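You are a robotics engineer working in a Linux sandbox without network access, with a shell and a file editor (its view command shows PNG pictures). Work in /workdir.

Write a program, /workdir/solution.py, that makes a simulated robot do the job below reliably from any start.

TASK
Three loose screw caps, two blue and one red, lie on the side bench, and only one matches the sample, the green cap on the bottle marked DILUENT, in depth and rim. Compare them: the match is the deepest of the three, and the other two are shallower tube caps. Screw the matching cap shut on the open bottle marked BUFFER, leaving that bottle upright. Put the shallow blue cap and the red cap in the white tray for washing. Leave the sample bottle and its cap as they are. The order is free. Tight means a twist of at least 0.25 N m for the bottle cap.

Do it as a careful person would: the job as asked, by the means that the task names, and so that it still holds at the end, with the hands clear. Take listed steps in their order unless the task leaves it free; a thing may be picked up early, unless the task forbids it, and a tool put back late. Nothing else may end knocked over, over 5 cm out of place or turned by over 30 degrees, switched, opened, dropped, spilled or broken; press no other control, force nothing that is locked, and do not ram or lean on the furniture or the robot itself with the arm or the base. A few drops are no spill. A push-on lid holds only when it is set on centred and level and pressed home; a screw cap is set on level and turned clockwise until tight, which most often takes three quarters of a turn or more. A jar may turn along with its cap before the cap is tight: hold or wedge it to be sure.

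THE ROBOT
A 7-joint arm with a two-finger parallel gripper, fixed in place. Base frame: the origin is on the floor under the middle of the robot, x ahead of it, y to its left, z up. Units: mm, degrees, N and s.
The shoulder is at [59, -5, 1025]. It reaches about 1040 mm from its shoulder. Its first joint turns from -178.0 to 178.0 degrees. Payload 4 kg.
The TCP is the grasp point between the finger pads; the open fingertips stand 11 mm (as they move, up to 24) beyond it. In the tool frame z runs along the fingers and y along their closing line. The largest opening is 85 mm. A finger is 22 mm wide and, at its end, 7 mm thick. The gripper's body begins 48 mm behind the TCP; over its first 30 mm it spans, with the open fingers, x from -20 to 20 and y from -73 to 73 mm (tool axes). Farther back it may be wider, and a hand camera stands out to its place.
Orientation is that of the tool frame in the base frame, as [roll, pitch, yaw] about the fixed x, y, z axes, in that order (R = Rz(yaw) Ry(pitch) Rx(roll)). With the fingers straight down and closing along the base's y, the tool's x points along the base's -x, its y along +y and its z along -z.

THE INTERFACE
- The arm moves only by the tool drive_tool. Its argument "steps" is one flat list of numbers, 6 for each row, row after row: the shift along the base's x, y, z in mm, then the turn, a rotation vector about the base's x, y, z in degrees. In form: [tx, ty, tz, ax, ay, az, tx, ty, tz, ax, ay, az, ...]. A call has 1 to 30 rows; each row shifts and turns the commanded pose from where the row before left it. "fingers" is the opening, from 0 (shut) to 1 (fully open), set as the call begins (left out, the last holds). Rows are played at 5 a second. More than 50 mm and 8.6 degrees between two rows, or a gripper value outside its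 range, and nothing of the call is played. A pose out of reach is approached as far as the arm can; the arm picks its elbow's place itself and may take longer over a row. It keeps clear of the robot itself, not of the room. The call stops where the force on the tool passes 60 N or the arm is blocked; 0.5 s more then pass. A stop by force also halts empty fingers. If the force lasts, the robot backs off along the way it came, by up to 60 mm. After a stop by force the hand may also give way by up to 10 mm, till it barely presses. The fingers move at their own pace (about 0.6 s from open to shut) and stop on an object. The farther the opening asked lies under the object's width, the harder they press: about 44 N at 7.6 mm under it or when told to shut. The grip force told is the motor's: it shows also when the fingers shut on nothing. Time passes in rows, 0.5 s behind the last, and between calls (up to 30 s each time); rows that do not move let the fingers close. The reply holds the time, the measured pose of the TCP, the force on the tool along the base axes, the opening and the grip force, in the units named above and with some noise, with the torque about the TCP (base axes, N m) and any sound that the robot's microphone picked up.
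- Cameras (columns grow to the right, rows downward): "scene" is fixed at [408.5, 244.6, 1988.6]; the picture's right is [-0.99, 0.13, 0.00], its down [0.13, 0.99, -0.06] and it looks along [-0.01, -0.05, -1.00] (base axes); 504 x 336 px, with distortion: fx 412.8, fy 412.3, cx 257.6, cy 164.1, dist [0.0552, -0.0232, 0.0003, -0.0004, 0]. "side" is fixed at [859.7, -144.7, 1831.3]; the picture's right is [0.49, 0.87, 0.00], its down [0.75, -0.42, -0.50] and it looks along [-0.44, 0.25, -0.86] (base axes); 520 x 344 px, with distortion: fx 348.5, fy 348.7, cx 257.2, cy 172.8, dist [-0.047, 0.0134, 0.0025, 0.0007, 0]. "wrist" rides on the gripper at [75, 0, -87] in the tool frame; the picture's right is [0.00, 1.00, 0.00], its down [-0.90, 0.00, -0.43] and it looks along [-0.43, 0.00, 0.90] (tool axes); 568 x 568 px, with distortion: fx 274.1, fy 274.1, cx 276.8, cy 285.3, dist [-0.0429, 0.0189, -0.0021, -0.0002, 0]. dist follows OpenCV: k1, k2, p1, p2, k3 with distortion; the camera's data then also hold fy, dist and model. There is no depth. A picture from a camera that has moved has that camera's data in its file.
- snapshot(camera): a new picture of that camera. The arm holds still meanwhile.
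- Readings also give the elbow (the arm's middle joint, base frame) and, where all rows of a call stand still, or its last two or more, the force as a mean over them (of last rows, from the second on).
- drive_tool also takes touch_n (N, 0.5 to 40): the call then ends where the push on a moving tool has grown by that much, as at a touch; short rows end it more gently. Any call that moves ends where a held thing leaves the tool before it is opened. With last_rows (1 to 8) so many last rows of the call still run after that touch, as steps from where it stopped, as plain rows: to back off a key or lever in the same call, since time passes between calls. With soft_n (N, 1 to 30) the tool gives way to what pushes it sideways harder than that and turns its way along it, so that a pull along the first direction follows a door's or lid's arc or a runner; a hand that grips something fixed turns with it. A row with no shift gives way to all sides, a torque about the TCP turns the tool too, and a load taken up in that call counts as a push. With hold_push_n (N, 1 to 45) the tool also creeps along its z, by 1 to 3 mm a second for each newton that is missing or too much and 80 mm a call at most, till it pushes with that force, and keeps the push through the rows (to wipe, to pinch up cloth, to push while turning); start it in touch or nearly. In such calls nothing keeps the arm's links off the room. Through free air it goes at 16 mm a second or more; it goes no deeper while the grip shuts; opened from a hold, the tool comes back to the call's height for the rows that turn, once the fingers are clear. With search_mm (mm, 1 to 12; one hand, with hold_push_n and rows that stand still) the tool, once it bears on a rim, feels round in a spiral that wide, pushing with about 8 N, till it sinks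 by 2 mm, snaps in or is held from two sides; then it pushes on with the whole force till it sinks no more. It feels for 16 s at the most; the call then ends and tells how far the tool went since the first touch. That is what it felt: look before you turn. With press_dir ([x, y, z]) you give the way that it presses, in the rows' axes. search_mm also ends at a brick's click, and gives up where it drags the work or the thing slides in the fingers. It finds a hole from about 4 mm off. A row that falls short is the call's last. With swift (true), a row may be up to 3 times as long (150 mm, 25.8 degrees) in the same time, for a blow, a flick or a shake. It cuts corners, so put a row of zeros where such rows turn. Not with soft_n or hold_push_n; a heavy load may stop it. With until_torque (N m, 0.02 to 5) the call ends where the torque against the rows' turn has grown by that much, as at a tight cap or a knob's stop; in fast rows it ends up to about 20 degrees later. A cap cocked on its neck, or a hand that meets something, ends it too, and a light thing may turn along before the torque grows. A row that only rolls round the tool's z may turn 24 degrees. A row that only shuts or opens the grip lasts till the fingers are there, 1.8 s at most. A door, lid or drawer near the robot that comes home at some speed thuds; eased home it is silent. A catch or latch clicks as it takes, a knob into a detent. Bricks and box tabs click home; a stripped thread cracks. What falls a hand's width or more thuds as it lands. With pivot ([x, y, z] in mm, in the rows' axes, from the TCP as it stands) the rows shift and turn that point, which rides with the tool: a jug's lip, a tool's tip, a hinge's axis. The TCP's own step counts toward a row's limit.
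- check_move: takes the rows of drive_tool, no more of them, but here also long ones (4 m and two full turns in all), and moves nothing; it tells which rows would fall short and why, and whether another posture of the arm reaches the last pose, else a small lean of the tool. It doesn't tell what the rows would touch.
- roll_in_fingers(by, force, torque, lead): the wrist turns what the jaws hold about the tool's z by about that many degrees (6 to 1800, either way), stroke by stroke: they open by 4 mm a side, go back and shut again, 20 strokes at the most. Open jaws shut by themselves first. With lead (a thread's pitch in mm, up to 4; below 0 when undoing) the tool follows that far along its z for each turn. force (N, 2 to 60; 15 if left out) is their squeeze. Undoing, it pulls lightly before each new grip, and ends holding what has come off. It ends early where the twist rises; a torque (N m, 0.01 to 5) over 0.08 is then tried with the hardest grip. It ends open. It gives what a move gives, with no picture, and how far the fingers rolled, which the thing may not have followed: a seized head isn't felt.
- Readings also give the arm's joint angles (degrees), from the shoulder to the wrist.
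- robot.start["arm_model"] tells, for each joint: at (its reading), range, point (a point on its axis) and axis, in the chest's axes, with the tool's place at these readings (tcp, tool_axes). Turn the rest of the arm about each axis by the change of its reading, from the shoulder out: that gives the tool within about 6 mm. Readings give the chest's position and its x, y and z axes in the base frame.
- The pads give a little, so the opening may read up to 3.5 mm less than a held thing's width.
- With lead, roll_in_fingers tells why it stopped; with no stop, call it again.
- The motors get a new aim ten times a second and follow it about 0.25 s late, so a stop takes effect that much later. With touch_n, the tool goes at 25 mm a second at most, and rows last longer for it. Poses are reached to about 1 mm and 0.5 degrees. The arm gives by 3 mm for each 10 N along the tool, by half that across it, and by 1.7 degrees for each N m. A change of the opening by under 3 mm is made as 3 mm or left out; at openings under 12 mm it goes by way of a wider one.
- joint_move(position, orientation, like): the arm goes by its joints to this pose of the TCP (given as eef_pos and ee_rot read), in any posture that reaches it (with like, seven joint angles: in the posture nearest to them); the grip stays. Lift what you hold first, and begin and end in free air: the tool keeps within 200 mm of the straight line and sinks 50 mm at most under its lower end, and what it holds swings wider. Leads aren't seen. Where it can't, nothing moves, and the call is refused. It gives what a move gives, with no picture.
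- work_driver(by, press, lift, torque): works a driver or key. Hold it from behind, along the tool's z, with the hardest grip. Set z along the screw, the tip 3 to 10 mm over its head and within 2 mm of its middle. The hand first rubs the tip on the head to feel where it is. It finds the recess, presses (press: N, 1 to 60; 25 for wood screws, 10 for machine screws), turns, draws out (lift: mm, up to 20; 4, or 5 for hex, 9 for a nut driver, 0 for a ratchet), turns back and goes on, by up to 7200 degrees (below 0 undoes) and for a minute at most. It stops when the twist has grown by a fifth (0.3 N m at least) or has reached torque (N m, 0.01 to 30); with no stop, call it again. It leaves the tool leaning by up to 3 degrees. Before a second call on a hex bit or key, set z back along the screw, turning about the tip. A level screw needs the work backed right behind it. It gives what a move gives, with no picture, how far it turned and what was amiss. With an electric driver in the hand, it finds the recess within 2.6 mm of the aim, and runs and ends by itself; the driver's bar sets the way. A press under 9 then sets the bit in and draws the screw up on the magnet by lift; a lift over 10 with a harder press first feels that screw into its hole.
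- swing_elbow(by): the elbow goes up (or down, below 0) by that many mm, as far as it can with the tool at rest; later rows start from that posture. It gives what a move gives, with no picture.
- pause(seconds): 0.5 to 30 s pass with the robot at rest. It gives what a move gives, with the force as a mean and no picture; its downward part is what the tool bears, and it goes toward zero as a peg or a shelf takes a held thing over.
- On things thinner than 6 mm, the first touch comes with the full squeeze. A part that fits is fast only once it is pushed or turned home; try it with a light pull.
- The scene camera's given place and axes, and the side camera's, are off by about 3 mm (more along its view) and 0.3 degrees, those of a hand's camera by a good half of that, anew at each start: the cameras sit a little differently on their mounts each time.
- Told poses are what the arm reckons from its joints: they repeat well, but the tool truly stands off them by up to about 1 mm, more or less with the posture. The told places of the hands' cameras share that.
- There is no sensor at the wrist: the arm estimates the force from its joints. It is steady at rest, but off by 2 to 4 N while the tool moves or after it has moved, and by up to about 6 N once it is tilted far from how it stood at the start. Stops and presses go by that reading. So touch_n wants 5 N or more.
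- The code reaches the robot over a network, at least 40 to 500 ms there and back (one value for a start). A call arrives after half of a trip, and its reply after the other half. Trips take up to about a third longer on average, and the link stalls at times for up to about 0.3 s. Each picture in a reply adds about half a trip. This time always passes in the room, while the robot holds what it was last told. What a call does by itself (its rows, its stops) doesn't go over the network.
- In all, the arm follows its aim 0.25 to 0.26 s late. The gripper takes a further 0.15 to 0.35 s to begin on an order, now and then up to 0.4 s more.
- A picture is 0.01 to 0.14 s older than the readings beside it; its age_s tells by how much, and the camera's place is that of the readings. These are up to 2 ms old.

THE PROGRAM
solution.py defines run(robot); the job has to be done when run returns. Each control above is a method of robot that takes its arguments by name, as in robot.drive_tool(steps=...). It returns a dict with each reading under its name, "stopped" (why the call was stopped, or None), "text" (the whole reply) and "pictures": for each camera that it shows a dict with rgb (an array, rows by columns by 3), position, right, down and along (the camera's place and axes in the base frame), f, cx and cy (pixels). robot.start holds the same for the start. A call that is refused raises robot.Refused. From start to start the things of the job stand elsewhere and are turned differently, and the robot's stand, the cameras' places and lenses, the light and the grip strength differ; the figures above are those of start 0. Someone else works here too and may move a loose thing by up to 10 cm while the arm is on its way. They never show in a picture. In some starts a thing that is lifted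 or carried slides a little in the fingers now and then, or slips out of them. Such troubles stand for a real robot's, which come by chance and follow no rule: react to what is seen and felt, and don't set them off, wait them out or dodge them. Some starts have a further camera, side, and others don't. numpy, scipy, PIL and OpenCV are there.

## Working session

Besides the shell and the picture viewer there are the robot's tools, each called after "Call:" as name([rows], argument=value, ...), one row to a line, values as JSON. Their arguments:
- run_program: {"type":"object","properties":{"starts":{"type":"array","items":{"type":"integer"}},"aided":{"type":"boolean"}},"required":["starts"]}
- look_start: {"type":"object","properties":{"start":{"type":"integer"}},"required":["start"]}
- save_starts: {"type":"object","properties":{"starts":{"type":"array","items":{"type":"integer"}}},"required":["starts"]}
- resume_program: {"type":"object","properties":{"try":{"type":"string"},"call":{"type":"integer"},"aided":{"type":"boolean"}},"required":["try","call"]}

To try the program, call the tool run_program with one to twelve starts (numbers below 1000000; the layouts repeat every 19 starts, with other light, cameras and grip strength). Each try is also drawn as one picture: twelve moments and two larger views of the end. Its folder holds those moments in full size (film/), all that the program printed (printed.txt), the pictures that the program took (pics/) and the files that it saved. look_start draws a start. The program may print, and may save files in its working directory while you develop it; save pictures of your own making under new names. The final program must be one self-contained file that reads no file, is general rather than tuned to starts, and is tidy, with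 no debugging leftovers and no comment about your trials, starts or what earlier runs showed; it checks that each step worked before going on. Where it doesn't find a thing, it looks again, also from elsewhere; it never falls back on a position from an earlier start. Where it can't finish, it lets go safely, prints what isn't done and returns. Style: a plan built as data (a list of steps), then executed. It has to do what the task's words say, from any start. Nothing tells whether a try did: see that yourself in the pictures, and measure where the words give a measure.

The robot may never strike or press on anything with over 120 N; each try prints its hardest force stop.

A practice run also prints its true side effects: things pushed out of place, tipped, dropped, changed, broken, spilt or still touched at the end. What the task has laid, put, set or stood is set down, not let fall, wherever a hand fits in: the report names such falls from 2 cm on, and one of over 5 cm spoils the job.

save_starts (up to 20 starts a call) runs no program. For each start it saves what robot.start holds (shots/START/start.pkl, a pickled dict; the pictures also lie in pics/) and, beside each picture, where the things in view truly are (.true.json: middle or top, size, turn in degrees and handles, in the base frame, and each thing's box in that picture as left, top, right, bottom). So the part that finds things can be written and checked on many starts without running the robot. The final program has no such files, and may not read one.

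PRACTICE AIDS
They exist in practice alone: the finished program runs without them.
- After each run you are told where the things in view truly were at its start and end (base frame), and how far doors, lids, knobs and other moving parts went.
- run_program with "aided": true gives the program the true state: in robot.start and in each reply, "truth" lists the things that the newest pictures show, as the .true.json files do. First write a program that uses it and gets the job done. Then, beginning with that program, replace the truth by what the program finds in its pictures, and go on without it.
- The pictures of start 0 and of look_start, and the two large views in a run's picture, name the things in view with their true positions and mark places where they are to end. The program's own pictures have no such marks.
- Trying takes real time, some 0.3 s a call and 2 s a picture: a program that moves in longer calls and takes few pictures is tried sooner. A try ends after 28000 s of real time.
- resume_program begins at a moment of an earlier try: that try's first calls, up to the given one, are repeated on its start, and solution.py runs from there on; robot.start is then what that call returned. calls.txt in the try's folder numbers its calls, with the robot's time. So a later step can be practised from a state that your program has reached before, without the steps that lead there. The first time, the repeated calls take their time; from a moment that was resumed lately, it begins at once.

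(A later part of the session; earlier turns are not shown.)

View /workdir/v/a.png

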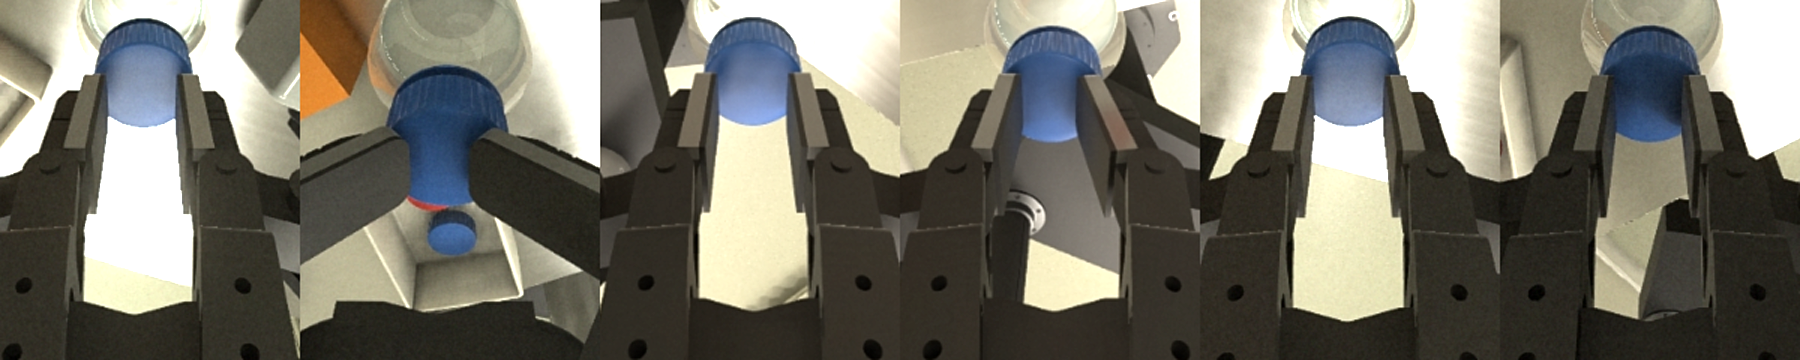

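```bash
cd /workdir; ls; ls runs; cat m0.py; cat lib0.py; cat e6.py
```

```text
calib.pkl
calib.py
crop.py
data.py
dump.py
e1.py
e2.py
e3.py
e4.py
e5.py
e6.py
e7.py
e8.py
e9.py
hand.py
lib0.py
m0.py
mont.py
pics
reach.py
runs
shots
solution.py
start0
summ.py
t1.py
t2.py
t3.py
t4.py
t5.py
t6.py
t7.py
t8.py
tile.py
v
vis0.py
002_start0
003_start0
004_start0
005_start0
006_start0
007_start0
008_start0
009_start0
010_start0
011_start1
011_start3
012_start1
013_start1
014_start1
015_start0
016_start11
016_start14
016_start2
016_start4
016_start5
016_start6
016_start7
016_start9
017_start4
018_start4
018_start6
019_start17
019_start3
019_start6
020_start19
020_start20
020_start21
020_start23
020_start24
020_start26
020_start27
020_start28
import math, pickle
import numpy as np
from scipy.spatial.transform import Rotation as Rot

def wrap(a): return (a+180)%360-180
def unit(deg): return np.array([math.cos(math.radians(deg)),math.sin(math.radians(deg))])

class Arm:
    def __init__(s,robot):
        s.robot=robot; s.state=robot.start
        m=robot.start['arm_model']; pts=np.array(m['point'])+robot.start['chest position']
        s.foot=pts[0,:2]; s.shoulder_z=pts[1,2]
        s.upper=np.linalg.norm(pts[3]-pts[1]); s.fore=np.linalg.norm(pts[5]-pts[3])
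        s.hand=np.linalg.norm(np.array(m['tcp'])-m['point'][5]); s.wrist_limit=m['range'][5][1]
        s.truth=robot.start.get('truth'); s.pics=[]
    def take(s,r):
        s.state=r
        if r.get('truth'): s.truth=r['truth']
        return r
    @property
    def pos(s): return np.array(s.state['eef_pos'],float)
    @property
    def rot(s): return Rot.from_euler('xyz',s.state['ee_rot'],degrees=True)
    def radius(s,p): return float(np.linalg.norm(np.asarray(p)[:2]-s.foot))
    def bearing(s,p): d=np.asarray(p)[:2]-s.foot; return math.degrees(math.atan2(d[1],d[0]))
    def orientation(s,p,spin,lean):
        return Rot.from_euler('ZYZX',[0,0,0],degrees=True) if 0 else Rot.from_euler('ZYZ',[s.bearing(p),-lean,spin],degrees=True)*Rot.from_euler('x',180,degrees=True)
    def spin_lean(s):
        m=(Rot.from_euler('z',-s.bearing(s.pos),degrees=True)*s.rot).as_matrix()
        lean=math.degrees(math.atan2(m[0,2],-m[2,2]))
        x=Rot.from_euler('y',lean,degrees=True).apply(m[:,0]); spin=math.degrees(math.atan2(x[1],x[0]))
        j7=s.state['joint angles'][6]
        return j7+wrap(spin-j7),lean
    def bend(s,p,lean):
        l=math.radians(lean); r=s.radius(p)-s.hand*math.sin(l); z=p[2]+s.hand*math.cos(l)-s.shoulder_z
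        c=(r*r+z*z-s.upper**2-s.fore**2)/(2*s.upper*s.fore)
        if not -0.8<c<0.95: return None
        e=math.acos(c); sh=math.degrees(math.atan2(r,z)-math.atan2(s.fore*math.sin(e),s.upper+s.fore*c)); e=math.degrees(e)
        w=180-lean-sh-e
        return (sh,e,w) if w<s.wrist_limit-3 else None
    def lean_for(s,p,least=0):
        return next((l for l in range(int(least),70) if s.bend(p,l)),None)
    def drive(s,rows,**k):
        return s.take(s.robot.drive_tool(steps=[float(x) for r in rows for x in r],**k))
    def straighten(s,p,spin,lean):
        sh,e,w=s.bend(p,lean)
        return s.take(s.robot.joint_move(position=[float(v) for v in p],orientation=[float(v) for v in s.orientation(p,spin,lean).as_euler('xyz',degrees=True)],like=[s.bearing(p),sh,0,e,0,w,spin]))
    def path(s,goal,spin,lean,step):
        p0=s.pos; s0,l0=s.spin_lean(); d=goal-p0
        turn=abs(spin-s0+wrap(s.bearing(goal)-s.bearing(p0)))+abs(lean-l0)
        n=max(1,math.ceil(np.linalg.norm(d)/step),math.ceil(turn/7))
        while True:
            rows=[]; R=s.rot
            for i in range(1,n+1):
                f=i/n; p=p0+f*d; l=l0+f*(lean-l0)
                if i<n and not s.bend(p,l): l=s.lean_for(p,l) or l
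                R1=s.orientation(p,s0+f*(spin-s0),l); rows.append([*(d/n),*(R1*R.inv()).as_rotvec(degrees=True)]); R=R1
            if max(np.linalg.norm(r[3:]) for r in rows)<8.3 or n>120: return rows
            n+=2
    def go(s,p,spin=None,lean=0,step=40,tol=2.5,**k):
        p=np.array(p,float)
        if spin is None: spin=s.spin_lean()[0]
        lean=s.lean_for(p,lean)
        for t in range(7):
            if abs(s.state['joint angles'][2])>45 and s.pos[2]>1070:
                s0,l0=s.spin_lean(); print('STRAIGHTEN',s.state['joint angles']); s.straighten(s.pos,s0,s.lean_for(s.pos,max(0,round(l0))))
            rows=s.path(p,spin,lean,step); s.drive(rows[:30],**k)
            if s.state['stopped']: return False
            if np.linalg.norm(s.pos-p)<tol and (s.rot.inv()*s.orientation(p,spin,lean)).magnitude()<math.radians(1): return True
        print('SHORT',p,spin,lean,s.state['text'])
        return False
    def show(s,tag):
        l=s.state; print(tag,'t',l['time_s'],l['eef_pos'],l['ee_rot'],'F',l['ft_force'],'M',l['moment'],'w',l['grip_width'],l['gripper_force'],'j',l['joint angles'],l['stopped'])
    def snap(s,tag='',cam='wrist'):
        r=s.robot.snapshot(camera=cam); pic=r['pictures'][cam]
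        if r.get('truth'): s.truth=r['truth']
        s.pics.append(dict(tag=tag,cam=cam,pic=pic,pos=s.state['eef_pos'],rot=s.state['ee_rot'],w=s.state['grip_width'],truth=r.get('truth')))
        return pic
    def save(s): pickle.dump(s.pics,open('pics.pkl','wb'))

import builtins
_L=open('log.txt','w')
def print(*a): builtins.print(*a,file=_L,flush=True)
def upd(a,W):
    tl=a.truth
    if isinstance(tl,dict): tl=tl.get('things',tl)
    for t in tl:
        if 'size' not in t: continue
        c=np.array(t['centre'])
        if t['name']=='bottle cap':
            if 'dilu' in W and np.linalg.norm(c[:2]-W['dilu']['centre'][:2])<5: continue
            if c[2]==1028 and 'dilu' not in W: continue
            k='cap'
        elif t['name']=='tall tube cap' and tuple(t['size'])==(36,36,12) and (c[2]<950 or W.get('held') in ('t0','t1')):
            ks=[k for k in ('t0','t1') if k in W]
            k=min(ks,key=lambda k:np.linalg.norm(c-W[k]['centre'])) if ks else 't0'
            if W.get('held') in ('t0','t1'):
                o='t1' if W['held']=='t0' else 't0'
                k=o if np.linalg.norm(c-W[o]['centre'])<3 else W['held']
            if len(ks)==1 and np.linalg.norm(c-W[k]['centre'])>20: k='t1'
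        else: k={'buffer bottle':'buff','diluent bottle':'dilu','reagent reservoir':'tray'}.get(t['name'])
        if not k: continue
        if k in W and k!=W.get('held') and np.linalg.norm(c-W[k]['centre'])>3: print('   MOVED',k,W[k]['centre'],'->',t['centre'],t['yaw'],t['tilt'],'t',a.state['time_s'])
        W[k]=t
import numpy as np, pickle, math
from scipy.spatial.transform import Rotation as Rot
def down(yaw): return Rot.from_euler('xyz',[180,0,yaw],degrees=True)
class A:
    def __init__(s,robot):
        s.r=robot; s.last=robot.start; s.truth={}; s.note(robot.start); s.n=0; s.pics=[]
    def note(s,r):
        if 'eef_pos' in r: s.last=r
        t=r.get('truth')
        if t:
            if isinstance(t,dict): t=t.get('things',t)
            s.tl=t
        return r
    def find(s,name,f=lambda t:True):
        return [t for t in s.tl if t['name']==name and f(t)]
    @property
    def p(s): return np.array(s.last['eef_pos'],float)
    @property
    def R(s): return Rot.from_euler('xyz',s.last['ee_rot'],degrees=True)
    @property
    def yaw(s): m=s.R.as_matrix(); return math.degrees(math.atan2(m[1,0],m[0,0]))
    @property
    def j7(s): return s.last['joint angles'][6]
    def show(s,tag):
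        l=s.last
        print(tag,'t',l['time_s'],l['eef_pos'],l['ee_rot'],'F',l['ft_force'],'M',l['moment'],'w',l['grip_width'],l['gripper_force'],'j7',s.j7,l['stopped'])
    def drive(s,rows,**k):
        return s.note(s.r.drive_tool(steps=[float(x) for r in rows for x in r],**k))
    def go(s,p,yaw=None,step=40,**k):
        p=np.array(p,float); d=p-s.p
        if yaw is None: yaw=s.yaw
        daz=math.degrees(math.atan2(p[1],p[0]-59)-math.atan2(s.p[1],s.p[0]-59))
        j=(s.j7+yaw-s.yaw-daz+180)%360-180
        dy=j-s.j7+daz
        lev=(down(s.yaw)*s.R.inv()).as_rotvec(degrees=True)
        n=int(max(1,math.ceil(np.linalg.norm(d)/step),math.ceil(abs(dy)/8)))
        rows=[[*(d/n),0,0,dy/n] for _ in range(n)]
        if np.linalg.norm(lev)>0.15: rows=[[0,0,0,*lev]]+rows
        for i in range(0,len(rows),30): s.drive(rows[i:i+30],**k)
        return s.last
    def snap(s,cam='wrist',tag=''):
        r=s.note(s.r.snapshot(camera=cam)); pic=r['pictures'][cam]
        s.pics.append(dict(tag=tag,cam=cam,pic=pic,pos=s.last['eef_pos'],rot=s.last['ee_rot'],w=s.last['grip_width'],truth=r.get('truth')))
        return pic
    def save(s): pickle.dump(s.pics,open('pics.pkl','wb'))
import builtins
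_L=open('log.txt','w')
def print(*a): builtins.print(*a,file=_L,flush=True)
KIND={(35,35,16):'cap',(36,36,12):'tube',(128,86,42):'tray'}
def upd(a,W):
    for t in a.tl:
        if 'size' not in t: continue
        c=np.array(t['centre'])
        if t['name']=='bottle cap':
            if 'dilu' in W and np.linalg.norm(c[:2]-W['dilu']['centre'][:2])<5: continue
            if c[2]==1028 and 'dilu' not in W: continue
            k='cap'
        elif t['name']=='tall tube cap':
            ks=[k for k in ('t0','t1') if k in W]
            k=min(ks,key=lambda k:np.linalg.norm(c-W[k]['centre'])) if ks else 't0'
            if W.get('held') in ('t0','t1'):
                o='t1' if W['held']=='t0' else 't0'
                k=o if np.linalg.norm(c-W[o]['centre'])<3 else W['held']
            if len(ks)==1 and np.linalg.norm(c-W[k]['centre'])>20: k='t1'
        else: k={'buffer bottle':'buff','diluent bottle':'dilu','reagent reservoir':'tray'}.get(t['name'])
        if not k: continue
        if k in W and k!=W.get('held') and np.linalg.norm(c-W[k]['centre'])>3: print('   MOVED',k,W[k]['centre'],'->',t['centre'],t['yaw'],t['tilt'],'t',a.last['time_s'])
        W[k]=t
def run(robot):
    a=A(robot); W={}; upd(a,W)
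    def snap(tag,cam='wrist'):
        a.snap(cam,tag); upd(a,W)
    def held(k):
        t=W[k]; d=a.R.inv().apply(np.array(t['centre'])-a.p); print('   held',k,d.round(1),'tilt',t['tilt'],'w',a.last['grip_width'],a.last['gripper_force'],a.last['stopped'])
    P=lambda k:np.array(W[k]['centre'][:2])
    az=lambda p:math.degrees(math.atan2(p[1],p[0]-59))
    a.go([*a.p[:2],1290])
    for i,t in enumerate(range(-15,76,15)):
        r=(400,520)[i%2]; a.go([59+r*math.cos(math.radians(t)),r*math.sin(math.radians(t)),1290],t); snap('survey')
    def yawfor(k):
        best=None; rel=P('t0')+P('t1')
        red=max((P('t0'),P('t1')),key=lambda p:p[1]) if 'plate' not in W else None
        if 'plate' not in W: W['plate']={'centre':[*(red+[21,70]),0]}
        obs=[(P('buff'),35),(P('dilu'),35)]+[(P('plate')+s*np.array([-.707,.707])+[8,8],15) for s in range(-55,146,20)]
        for y in range(-150,151,10):
            y=y+az(P(k)); x=np.array([math.cos(math.radians(y)),math.sin(math.radians(y))]); n=np.array([-x[1],x[0]])
            pts=[P(k)+u*x+v*n for u,v in ((95,0),(60,0),(-50,0),(15,66),(-15,66),(15,-66),(-15,-66))]
            c=min(min(np.linalg.norm(q-o)-r for q in pts for o,r in obs),35)-abs(y-az(P(k)))*.01
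            if best is None or c>best[0]: best=(c,y)
        return best[1]
    for k in ('cap','t0','t1'):
        for dy in (-90,90):
            a.go([*P(k),1075],az(P(k))+dy); snap('cap_'+k)
    for dy in (120,0,-120):
        a.go([*P('buff'),1100],az(P('buff'))+dy); snap('ring')
    def pick(k):
        for tr in range(3):
            a.go([*a.p[:2],1080]); a.go([*P(k),1080],yawfor(k),fingers=1); p=P(k); snap('above_'+k)
            if np.linalg.norm(p-P(k))>3: continue
            a.go([*P(k),975],fingers=52/85); snap('pre_'+k)
            if np.linalg.norm(p-P(k))>3: continue
            a.go([*P(k),935]); a.go([*P(k),926.5]); a.drive([[0]*6],fingers=0); W['held']=k; snap('grip'); held(k)
            a.go([*P(k),1080]); snap('lift'); held(k); return
    for k in ('t0','t1','cap'):
        pick(k)
        if k!='cap':
            y=W['tray']['yaw']; y=min((y,y+180,y-180),key=lambda v:abs(v-az(P('tray')))); s=(-24,24)[k=='t1']
            off=lambda:P('tray')+s*np.array([math.cos(math.radians(W['tray']['yaw'])),math.sin(math.radians(W['tray']['yaw']))])
            a.go([*off(),1080],y); snap('tray'); held(k)
            if a.last['grip_width']<20: print('LOST'); snap('lost','scene'); a.show('x'); print(W[k]); a.drive([[0]*6],fingers=1); snap('lost'); W['held']=None; continue
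            a.go([*off(),985]); snap('traylow'); held(k); a.go([*off(),940]); a.drive([[0,0,-1,0,0,0]]*25,touch_n=6); a.show('trayset')
            a.drive([[0]*6],fingers=44/85); a.go([*a.p[:2],1080]); snap('trayafter'); W['held']=None; print('   ',W[k]['centre'],W['tray']['centre'])
        else:
            a.go([*P('buff'),1085],az(P('buff'))+160); snap('hover'); held(k)
            if a.last['grip_width']<20: print('LOST'); snap('lost','scene'); a.show('x'); print(W[k]); a.drive([[0]*6],fingers=1); snap('lost'); continue
            for i in range(2): a.go([*(P('buff')+a.p[:2]-P('cap')),1072]); snap('hover2'); held(k)
            a.drive([[0,0,-1,0,0,0]]*30,touch_n=6); a.show('set'); snap('set')
            if a.p[2]<1054:
                rel=lambda:print('    rel',(W['cap']['yaw']-W['buff']['yaw'])%360,W['buff']['yaw'],W['buff']['centre'],W['cap']['centre'],W['cap']['tilt'])
                rel(); a.drive([[0,0,-3,0,0,0]]*2+[[0,0,-.085,0,0,-7.7]]*28); a.drive([[0,0,-.085,0,0,-7.7]]*8); a.show('run'); snap('run'); rel()
                a.drive([[0,0,3,0,0,0]]*2); a.drive([[0]*6],fingers=50/85); a.go([*a.p[:2],1085]); a.go([*a.p[:2],1085]); snap('capped')
                p=[*P('cap'),1068]; a.go(p,a.yaw+150,fingers=22/85); a.go(p); snap('tips')
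                a.drive([[0,0,-.8,0,0,0]]*20,touch_n=6); a.show('touch')
                for i in range(7):
                    e=52-a.last['ft_force'][2]
                    if abs(e)<2: break
                    d=np.clip(e*.45,-10,10); lev=(down(a.yaw)*a.R.inv()).as_rotvec(degrees=True)
                    a.drive([[0,0,-d/3,*(lev/3)]]*3,pivot=[0,0,-23])
                a.show('pressed')
                for i in range(6):
                    a.drive([[0,0,0,0,0,-3]]*3); a.show('tw')
                a.note(robot.pause(seconds=4)); a.show('rest'); snap('tight'); rel()
                for i in range(3): a.go([*a.p[:2],1085])
            a.drive([[0]*6],fingers=1); a.show('open'); a.go([*a.p[:2],1120]); snap('done'); print(W['cap'],W['buff'])
    a.save()
```

```bash
cd /workdir; cat vis0.py; cat calib.py; cat data.py; cat e9.py
```

```text
import math, numpy as np, cv2
from scipy.spatial.transform import Rotation as Rot
from scipy.optimize import least_squares

def unit(deg): return np.array([math.cos(math.radians(deg)),math.sin(math.radians(deg))])
def tip_reach(width): return float(np.interp(width,[0,35,50,70,85],[24,23,21,16.5,11]))

class View:
    def __init__(s,pic,pos=None,rot=None,width=None):
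        s.K=np.array([[pic['f'],0,pic['cx']],[0,pic.get('fy',pic['f']),pic['cy']],[0,0,1.]])
        s.eye=np.array(pic['position'],float); s.axes=np.array([pic['right'],pic['down'],pic['along']],float); s.told=s.eye,s.axes
        raw=np.asarray(pic['rgb']); dist=np.array(pic.get('dist',[0]*5),float)
        rgb=cv2.undistort(raw,s.K,dist).astype(np.float32)
        valid=cv2.undistort(np.full(raw.shape[:2],255,np.uint8),s.K,dist)>250
        valid[[0,-1]]=False; valid[:,[0,-1]]=False
        s.pos,s.rot=pos,rot
        if pos is not None:
            tool=lambda *p:s.project(pos+rot.apply(p))
            tip=tip_reach(width)
            top=tool(11,0,tip)[1]-5; palm=tool(20,0,-48)[1]-8
            left,right=tool(-11,-width/2,tip)[0]+2,tool(-11,width/2,tip)[0]-2
            v,u=np.indices(valid.shape)
            valid&=(v<top)|((u>left)&(u<right)&(v<palm))
        s.valid=valid
        px=rgb[valid][::7]; px=px[(px.min(1)>40)&(px.max(1)<235)]
        gain=np.median(px[:,1:2]/px,axis=0); rgb=np.minimum(rgb*(gain/gain.min()),255).astype(np.float32)
        r,g,b=cv2.split(rgb); s.rgb=rgb
        s.grey=(r+g+b)/3
        s.colour=dict(blue=np.minimum(b-r,2.2*(b-g)),red=r-g-1.2*np.maximum(g-b,0),green=g-np.maximum(r,b))
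    def remount(s,m):
        eye,axes=s.told; s.eye=eye+s.rot.apply(m[:3]); s.axes=Rot.from_rotvec(s.rot.apply(m[3:6]),degrees=True).apply(axes)
    def project(s,p):
        q=(np.asarray(p,float)-s.eye)@s.axes.T@s.K.T
        return q[...,:2]/q[...,2:]
    def rays(s,px):
        px=np.asarray(px,float); d=np.concatenate([px,np.ones_like(px[...,:1])],-1)@np.linalg.inv(s.K).T@s.axes
        return d/np.linalg.norm(d,axis=-1,keepdims=True)
    def hit(s,px,z):
        d=s.rays(px); return s.eye[:2]+d[...,:2]*(z-s.eye[2])/d[...,2:]
    def plan(s,image,corner,cell,size,z):
        H=s.K@s.axes@np.array([[cell,0,corner[0]-s.eye[0]],[0,cell,corner[1]-s.eye[1]],[0,0,z-s.eye[2]]])
        return cv2.warpPerspective(image,H,size,flags=cv2.INTER_LINEAR|cv2.WARP_INVERSE_MAP)

def ring_points(v,xy,z,rad,reach=6):
    """Pixels on the ridge of a blue ring expected round xy."""
    a=np.linspace(0,2*np.pi,48,endpoint=False); r=rad+np.arange(-reach,reach+.01,.25)
    P=np.stack([xy[0]+np.outer(np.cos(a),r),xy[1]+np.outer(np.sin(a),r),np.full((len(a),len(r)),z)],-1)
    px=v.project(P).astype(np.float32)
    f=cv2.remap(v.colour['blue'],px[...,0],px[...,1],cv2.INTER_LINEAR); ok=cv2.remap(v.valid.astype(np.float32),px[...,0],px[...,1],cv2.INTER_LINEAR).min(1)>.99
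    top=f.max(1); base=np.maximum(f[:,0],f[:,-1]); ok&=(top-base>18)&(base<.55*top)
    w=np.maximum(f-((top+base)/2)[:,None],0)+1e-9
    return ((px*w[...,None]).sum(1)/w.sum(1)[:,None])[ok]

def round_kernel(cell,bands):
    n=int(max(b[1] for b in bands)/cell)+1; r=np.hypot(*np.mgrid[-n:n+1,-n:n+1])*cell
    k=np.zeros(r.shape,np.float32)
    for lo,hi,w in bands:
        m=(r>=lo)&(r<=hi); k+=w*m/m.sum()
    return k
DISC=[(0,14,1),(24,31,-1.5)]
RING=[(0,9,-.7),(14.3,16.9,1),(22,26,-.7)]
def spots(views,colour,shape,z,middle,half,cell=2.5):
    n=int(2*half/cell); corner=np.asarray(middle)[:2]-half; k=round_kernel(cell,shape)
    total=np.zeros((n,n),np.float32); box=np.ones((int(36/cell)|1,)*2,np.uint8)
    for v in views:
        seen=cv2.erode(v.plan(v.valid.astype(np.uint8),corner,cell,(n,n),z),box,borderValue=0)
        if not seen.any(): continue
        m=np.clip((v.plan(v.colour[colour],corner,cell,(n,n),z)-20)/25,0,1)
        sc=cv2.dilate(cv2.filter2D(m,-1,k),np.ones((3,3),np.uint8))
        total+=seen*np.maximum(sc-.45,-.08)
    total=cv2.GaussianBlur(total,(0,0),2/cell); out=[]
    while len(out)<8:
        _,top,_,at=cv2.minMaxLoc(total)
        if top<.12: break
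        out.append((top,corner+cell*np.array(at))); cv2.circle(total,at,int(30/cell),0,-1)
    return out

def profiles(v,colour,xy,z,radii,n=40):
    a=np.linspace(0,2*np.pi,n,endpoint=False)
    P=np.stack([xy[0]+np.outer(np.cos(a),radii),xy[1]+np.outer(np.sin(a),radii),np.full((n,len(radii)),z)],-1)
    if (P[0,0]-v.eye)@v.axes[2]<40: return np.zeros((0,len(radii),2)),np.zeros((0,len(radii)))
    px=v.project(P).astype(np.float32)
    f=cv2.remap(v.colour[colour],px[...,0],px[...,1],cv2.INTER_LINEAR); ok=cv2.remap(v.valid.astype(np.float32),px[...,0],px[...,1],cv2.INTER_LINEAR).min(1)>.99
    return px[ok],f[ok]
def cap_points(v,colour,xy,z):
    r=np.arange(4,36,.25); px,f=profiles(v,colour,xy,z,r); out=[]
    for p,g in zip(px,f):
        inner=np.median(g[:20])
        low=np.flatnonzero(g<.4*inner)
        if inner<30 or not len(low) or low[0]<24 or low[0]>len(r)-10: continue
        i=low[0]; hi=g[i-20:i].max() if 0 else np.median(g[i-18:i-6]); lo=g[i:i+16].min(); half=(hi+lo)/2
        j=np.flatnonzero(g[:i+8]>=half)
        if not len(j) or j[-1]>=i+7: continue
        j=j[-1]; t=(g[j]-half)/(g[j]-g[j+1]); out.append(p[j]+t*(p[j+1]-p[j]))
    return np.array(out).reshape(-1,2)
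def outline_error(v,px,xy,z0,z1,rad):
    a,b=v.hit(px,z0),v.hit(px,z1); d=b-a
    t=np.clip(((xy-a)*d).sum(1)/np.maximum((d*d).sum(1),1e-9),0,1)
    return np.linalg.norm(a+t[:,None]*d-xy,axis=1)-rad

def find_tray(views,z,middle,half,cell,angles,L=120.,W=78.):
    n=int(2*half/cell); corner=np.asarray(middle)[:2]-half
    g=np.zeros((n,n,2),np.float32); count=np.zeros((n,n),np.float32)
    for v in views:
        seen=cv2.erode(v.plan(v.valid.astype(np.uint8),corner,cell,(n,n),z),np.ones((7,7),np.uint8),borderValue=0)
        f=cv2.GaussianBlur(np.log(v.plan(v.grey,corner,cell,(n,n),z)+20),(0,0),1/cell)
        d=np.dstack([cv2.Sobel(f,-1,1,0),cv2.Sobel(f,-1,0,1)])/(8*cell)
        g+=seen[...,None]*d/(np.linalg.norm(d,axis=2,keepdims=True)+.025); count+=seen
    g/=np.maximum(count,1)[...,None]; best=[]
    for a in angles:
        M=cv2.getRotationMatrix2D((n/2,n/2),float(a),1); r=cv2.warpAffine(g,M,(n,n))
        u=unit(a); along=(r@u).astype(np.float32); across=(r@[-u[1],u[0]]).astype(np.float32)
        ends=cv2.blur(along-.5*abs(across),(1,int((W-10)/cell)|1)); sides=cv2.blur(across-.5*abs(along),(int((L-10)/cell)|1,1))
        ends2=cv2.blur(-along-.5*abs(across),(1,int((W-10)/cell)|1)); sides2=cv2.blur(-across-.5*abs(along),(int((L-10)/cell)|1,1))
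        sh=lambda im,dx,dy:cv2.warpAffine(im,np.float32([[1,0,-dx/cell],[0,1,-dy/cell]]),(n,n))
        four=np.sort([sh(ends,L/2,0),sh(ends2,-L/2,0),sh(sides,0,W/2),sh(sides2,0,-W/2)],axis=0)
        sc=(four.mean(0)+four[1])/2
        _,top,_,at=cv2.minMaxLoc(sc); p=cv2.invertAffineTransform(M)@[*at,1]
        best.append((top,corner+cell*p,a))
    return sorted(best,key=lambda t:-t[0])

def relief(views,middle,half,floor,cell=3.):
    n=int(2*half/cell); corner=np.asarray(middle)[:2]-half; heights=floor+np.arange(-10,270,5.)
    src=[]
    for v in views:
        f=np.log(v.grey+20); m=v.valid.astype(np.float32)
        blur=lambda im,s:cv2.GaussianBlur(im*m,(0,0),s)/(cv2.GaussianBlur(m,(0,0),s)+1e-6)
        d=blur(f,1.0)-blur(f,3.); d=d/np.sqrt(blur(d*d,4)+.012**2)
        m=cv2.erode(m,np.ones((7,7),np.uint8)); src.append(np.dstack([d*m,m]).astype(np.float32))
    score=np.zeros((len(heights),n,n),np.float32)
    for i,z in enumerate(heights):
        S=np.zeros((n,n,2),np.float32); Q=np.zeros((n,n),np.float32)
        for v,im in zip(views,src):
            if v.eye[2]<z+70: continue
            w=v.plan(im,corner,cell,(n,n),z); S+=w; Q+=w[...,0]**2
        c=S[...,1]
        score[i]=cv2.blur((S[...,0]**2-Q)/(c*(c-1)+3)*(c>2.5),(5,5))
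    top=score.max(0); z=heights[score.argmax(0)]
    return corner,cell,top,z
from vis0 import *; from data import *
M={}
for run in RUNS:
    P=load(run); T=truth(P); V=[view(View,p) for p in P if p['tag'][:4] in('surv','cap_')]
    caps=[t for t in T if t['name'] in('bottle cap','tall tube cap') and t['centre'][2]<950]
    caps.sort(key=lambda t:(t['name'],t['centre'][1])); col=['blue','blue','red']
    x=np.concatenate([np.zeros(6)]+[[*t['centre'][:2],914,18] for t in caps])
    for it in range(2):
        for v in V: v.remount(x)
        C=[[cap_points(v,col[i],x[6+4*i:8+4*i],x[8+4*i]-2) for v in V] for i in range(3)]
        def res(x):
            out=[x[:6]/[2,2,2,.2,.2,.2]*[.7,.7,3,.7,.7,.7]]
            for j,v in enumerate(V):
                v.remount(x)
                for i in range(3):
                    c=x[6+4*i:10+4*i]
                    if len(C[i][j])>=25: out.append(outline_error(v,C[i][j],c[:2],c[2]-(6,2,2)[i],c[2],c[3])*250/np.linalg.norm(v.eye-c[:3]))
            return np.concatenate(out)
        r=least_squares(res,x,loss='soft_l1',f_scale=.4); x=r.x
    M[run]=x; print(run,x[:6].round(2),x[8::4].round(1))
pickle.dump(M,open('calib.pkl','wb'))
import pickle,glob,numpy as np
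from scipy.spatial.transform import Rotation as Rot
RUNS=sorted(glob.glob('runs/019_*')+glob.glob('runs/020_*'))
def load(run): return pickle.load(open(run+'/pics.pkl','rb'))
def view(V,p):
    if p['cam']=='wrist': return V(p['pic'],np.array(p['pos']),Rot.from_euler('xyz',p['rot'],degrees=True),p['w'])
    return V(p['pic'])
def truth(P):
    T={}
    for p in P:
        t=p['truth'] or []
        if isinstance(t,dict): t=t.get('things',t)
        for x in t:
            if 'centre' in x: T[(x['name'],tuple(np.round(np.array(x['centre'])/20)))]=x
    return list(T.values())
def run(robot):
    a=Arm(robot); W={}; upd(a,W)
    for c,p in robot.start['pictures'].items(): a.pics.append(dict(tag='start',cam=c,pic=p,pos=a.state['eef_pos'],rot=a.state['ee_rot'],w=85,truth=robot.start['truth']))
    def snap(tag,cam='wrist'):
        a.snap(tag,cam); upd(a,W)
    P=lambda k:np.array(W[k]['centre'][:2])
    a.show('start')
    a.drive([[0,0,(1235-a.pos[2])/3,0,0,0]]*3); a.show('up')
    p=np.array([*(a.foot+440*unit(a.bearing(a.pos))),1245])
    a.straighten(p,90,8); a.show('straight')
    c=robot.start['pictures']['scene']; q=np.array(c['position'])+np.array(c['along'])*(900-c['position'][2])/c['along'][2]; c=a.bearing(q)
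    for i in range(10):
        a.go([*(a.foot+(440,520)[i%2]*unit(c-54+12*i)),(1245,1235)[i%2]],90,(8,10)[i%2]); a.show('s'); snap('survey')
        if i in (0,9): snap('scene','scene')
    for k in ('cap','t0','t1'):
        for sp in ((-90,90) if k=='cap' else (0,)):
            a.go([*P(k),1075],sp); a.show(k); snap('cap_'+k)
    for sp in (90,0,-90):
        a.go([*P('buff'),1100],sp if a.radius(P('buff'))<610 else 0); a.show('ring'); snap('ring')
    a.go([*a.pos[:2],1120]); a.go([*P('tray'),1120],0); snap('tray')
    y=wrap(2*(W['tray']['yaw']-a.bearing(P('tray'))))/2
    a.go([*P('tray'),1060],y); snap('tray')
    a.save()
```

```bash
cd /workdir; tail -32 runs/016_start9/calls.txt | cut -c1-200; tail -30 runs/016_start9/log.txt | cut -c1-220; echo; tail -32 runs/011_start1/calls.txt | cut -c1-200; tail -30 runs/011_start1/log.txt | cut -c1-220; cat e7.py | head -50
```

```text
91 162.4 s drive_tool
92 162.8 s snapshot
93 169.9 s drive_tool
94 172.4 s drive_tool
95 172.8 s snapshot
96 174.2 s drive_tool
97 175.8 s drive_tool
98 177.1 s drive_tool
99 178.1 s drive_tool
100 178.5 s snapshot
101 183.3 s drive_tool
102 184.3 s drive_tool
103 184.7 s snapshot
104 188.5 s drive_tool
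105 190.0 s drive_tool
106 191.9 s drive_tool
107 194.0 s drive_tool
108 196.1 s drive_tool
109 198.2 s drive_tool
110 199.7 s drive_tool
111 201.3 s drive_tool
112 202.8 s drive_tool
113 204.2 s drive_tool
114 205.8 s drive_tool
115 210.6 s pause
116 211.1 s snapshot
117 212.9 s drive_tool
118 214.2 s drive_tool
119 215.3 s drive_tool
120 217.2 s drive_tool
121 218.7 s drive_tool
122 219.1 s snapshot
   held t0 [-0.3 -0.6 19.6] tilt 0 w 35.9 27.5 None
trayset t 96.5 [263.1, 235.9, 929.8] [-180.0, 0.0, 32.0] F [-0.9, 0.4, 0.1] M [0.06, -0.01, 0.16] w 35.9 27.8 j7 -28.6 stopped in row 14: the force on the tool changed by as much as was asked; the commanded pose now lies
    [262.0, 236.0, 910.0] [283.0, 249.0, 921.0]
   held t1 [ 0.7  0.9 20.2] tilt 0 w 35.9 27.6 None
   held t1 [ 0.8  0.4 19.8] tilt 0 w 35.9 27.6 None
   held t1 [ 1.7 -0.3 20.1] tilt 1 w 35.9 28.0 None
   held t1 [ 1.7 -0.5 19.2] tilt 0 w 35.9 27.4 None
trayset t 127.8 [303.6, 262.4, 929.9] [180.0, -0.1, 32.2] F [-1.8, 1.2, -0.1] M [-0.33, -0.13, 0.09] w 35.9 27.7 j7 -30.8 stopped in row 13: the force on the tool changed by as much as was asked; the commanded pose now l
    [304.0, 264.0, 910.0] [283.0, 249.0, 921.0]
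   held cap [-0.3 -1.5 18.7] tilt 0 w 34.4 27.5 None
   held cap [ 0.1 -1.3 14.3] tilt 1 w 34.0 26.8 None
   held cap [ 1.   0.2 10.7] tilt 0 w 33.6 26.0 None
   held cap [ 1.3  1.4 10.1] tilt 0 w 33.6 26.2 None
   held cap [ 0.8  0.7 10.2] tilt 0 w 33.6 26.0 None
set t 162.4 [443.5, 291.0, 1042.4] [179.9, -0.3, -162.9] F [-2.8, 0.4, 1.4] M [0.0, -0.4, 0.02] w 33.6 26.1 j7 132.3 None
    rel 39.0 4.0 [442.0, 292.0, 967.0] [442.0, 292.0, 1032.0] 0
run t 172.4 [444.9, 290.0, 1039.4] [-179.8, -0.1, -79.5] F [-2.1, -1.6, 10.6] M [-0.29, -0.07, 0.33] w 33.6 26.0 j7 -117.1 None
    rel 152.0 -25.0 [444.0, 290.0, 966.0] [444.0, 290.0, 1029.0] 0
touch t 188.5 [443.2, 291.0, 1061.0] [179.9, 0.0, 70.0] F [-1.6, 0.6, 0.8] M [-0.05, -0.27, 0.03] w 22.1 0.0 j7 21.0 stopped in row 14: the force on the tool changed by as much as was asked; the commanded pose now lies o
pressed t 196.1 [443.2, 292.7, 1059.1] [179.9, 0.0, 70.1] F [-4.8, -2.2, 51.9] M [-0.49, 0.15, 0.02] w 26.5 11.4 j7 20.9 None
tw t 198.2 [443.5, 292.6, 1040.8] [-179.1, 0.3, 61.0] F [-0.1, 1.1, 18.0] M [0.15, 0.03, 0.14] w 68.9 9.3 j7 12.9 None
tw t 199.7 [444.3, 292.0, 1032.8] [-179.1, 0.8, 52.3] F [-2.0, -1.2, 6.7] M [0.24, -0.36, 0.31] w 78.3 3.9 j7 5.0 None
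tw t 201.3 [443.9, 291.4, 1032.8] [-178.7, 0.6, 43.1] F [-2.9, 2.3, 8.9] M [-0.27, -0.35, 0.3] w 78.3 3.6 j7 -2.9 None
tw t 202.8 [444.4, 291.4, 1032.7] [-179.0, 0.7, 34.3] F [-1.3, 2.1, 6.8] M [-0.39, -0.22, 0.14] w 78.3 3.9 j7 -10.9 None
tw t 204.2 [444.2, 292.2, 1032.7] [-178.7, 0.8, 25.4] F [-2.3, -0.5, 7.4] M [0.02, -0.23, 0.05] w 78.3 4.0 j7 -18.8 None
tw t 205.8 [443.9, 291.5, 1033.0] [-178.8, 0.6, 16.2] F [-2.8, 0.0, 5.9] M [-0.15, -0.2, 0.18] w 77.9 4.0 j7 -27.1 None
rest t 210.6 [444.0, 291.6, 1032.8] [-178.7, 0.7, 16.1] F [-2.3, -0.8, 5.5] M [-0.06, -0.15, 0.17] w 77.9 4.0 j7 -27.0 None
    rel 145.0 -71.0 [443.0, 290.0, 966.0] [443.0, 290.0, 1029.0] 0
open t 217.2 [444.1, 291.3, 1084.9] [-180.0, 0.2, 16.2] F [-1.3, 1.2, -2.2] M [-0.17, -0.04, 0.04] w 85.3 0.2 j7 -27.3 None
{'name': 'bottle cap', 'centre': [443.0, 290.0, 1029.0], 'size': [35.0, 35.0, 16.0], 'yaw': 74.0, 'tilt': 0, 'foot_top_z': [1021.0, 1037.0]} {'name': 'buffer bottle', 'centre': [443.0, 290.0, 966.0], 'size': [62.0, 62.0,

79 114.3 s drive_tool
80 115.2 s drive_tool
81 117.0 s drive_tool
82 117.1 s snapshot
83 118.8 s drive_tool
84 119.0 s snapshot
85 125.7 s drive_tool
86 127.6 s drive_tool
87 127.8 s snapshot
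88 128.9 s drive_tool
89 129.1 s snapshot
90 130.2 s drive_tool
91 130.4 s snapshot
92 136.5 s drive_tool
93 136.7 s snapshot
94 142.6 s drive_tool
95 145.3 s drive_tool
96 145.4 s snapshot
97 147.2 s drive_tool
98 147.3 s snapshot
99 149.1 s drive_tool
100 149.3 s snapshot
101 150.3 s drive_tool
102 150.4 s snapshot
103 152.2 s drive_tool
104 152.3 s snapshot
105 154.0 s drive_tool
106 154.3 s snapshot
107 159.0 s pause
108 161.5 s drive_tool
109 163.1 s drive_tool
110 163.3 s snapshot
def st(a,tag,pic=True):
    l=a.last; ex=''
    if pic:
        a.snap('wrist'); b=a.find('buffer bottle')[0]; c=min(a.find('bottle cap'),key=lambda t:np.linalg.norm(np.array(t['centre'])-b['centre']))
        ex=(b['centre'],b['yaw'],b['tilt'],'rel',(c['yaw']-b['yaw'])%360)
    print(tag,l['eef_pos'],l['ee_rot'],'F',l['ft_force'],'M',l['moment'],'w',l['grip_width'],l['gripper_force'],*ex,l['stopped'] and l['stopped'][:60])
    return b if pic else None

def run(robot):
    a=A(robot); a.note(robot.pause(seconds=.5)); b=st(a,'s')
    a.drive([[0]*6],fingers=50/85); a.go([*a.p[:2],1075]); b=st(a,'up')
    p=[*b['centre'][:2],1068]; a.go(p,a.yaw+230,fingers=23/85); 
    v=[]
    for i in range(8): a.drive([[0,0,0,0,0,-4]]*1); v.append(a.last['moment'][2])
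    print('free',v,np.mean(v))
    a.go(p); st(a,'over')
    a.drive([[0,0,-.8,0,0,0]]*20,touch_n=6); st(a,'touch',0)
    for F,sp,n in ((42,2,5),(42,8,2),(52,2,5),(52,8,2)):
        for i in range(6):
            e=F-a.last['ft_force'][2]
            if abs(e)<2: break
            d=np.clip(e*.5,-10,10); lev=(down(a.yaw)*a.R.inv()).as_rotvec(degrees=True)
            a.drive([[0,0,-d/3,*(lev/3)]]*3,pivot=[0,0,-23]); st(a,'push',0)
        for i in range(5):
            a.drive([[0,0,0,0,0,-sp]]*n); st(a,f'turn{sp}',i in (2,4))
        a.note(robot.pause(seconds=3)); st(a,'rest',0)
    a.drive([[0,0,3,0,0,0]]*12); st(a,'off')
    a.save()tail: cannot open 'runs/011_start1/log.txt' for reading: No such file or directory
```

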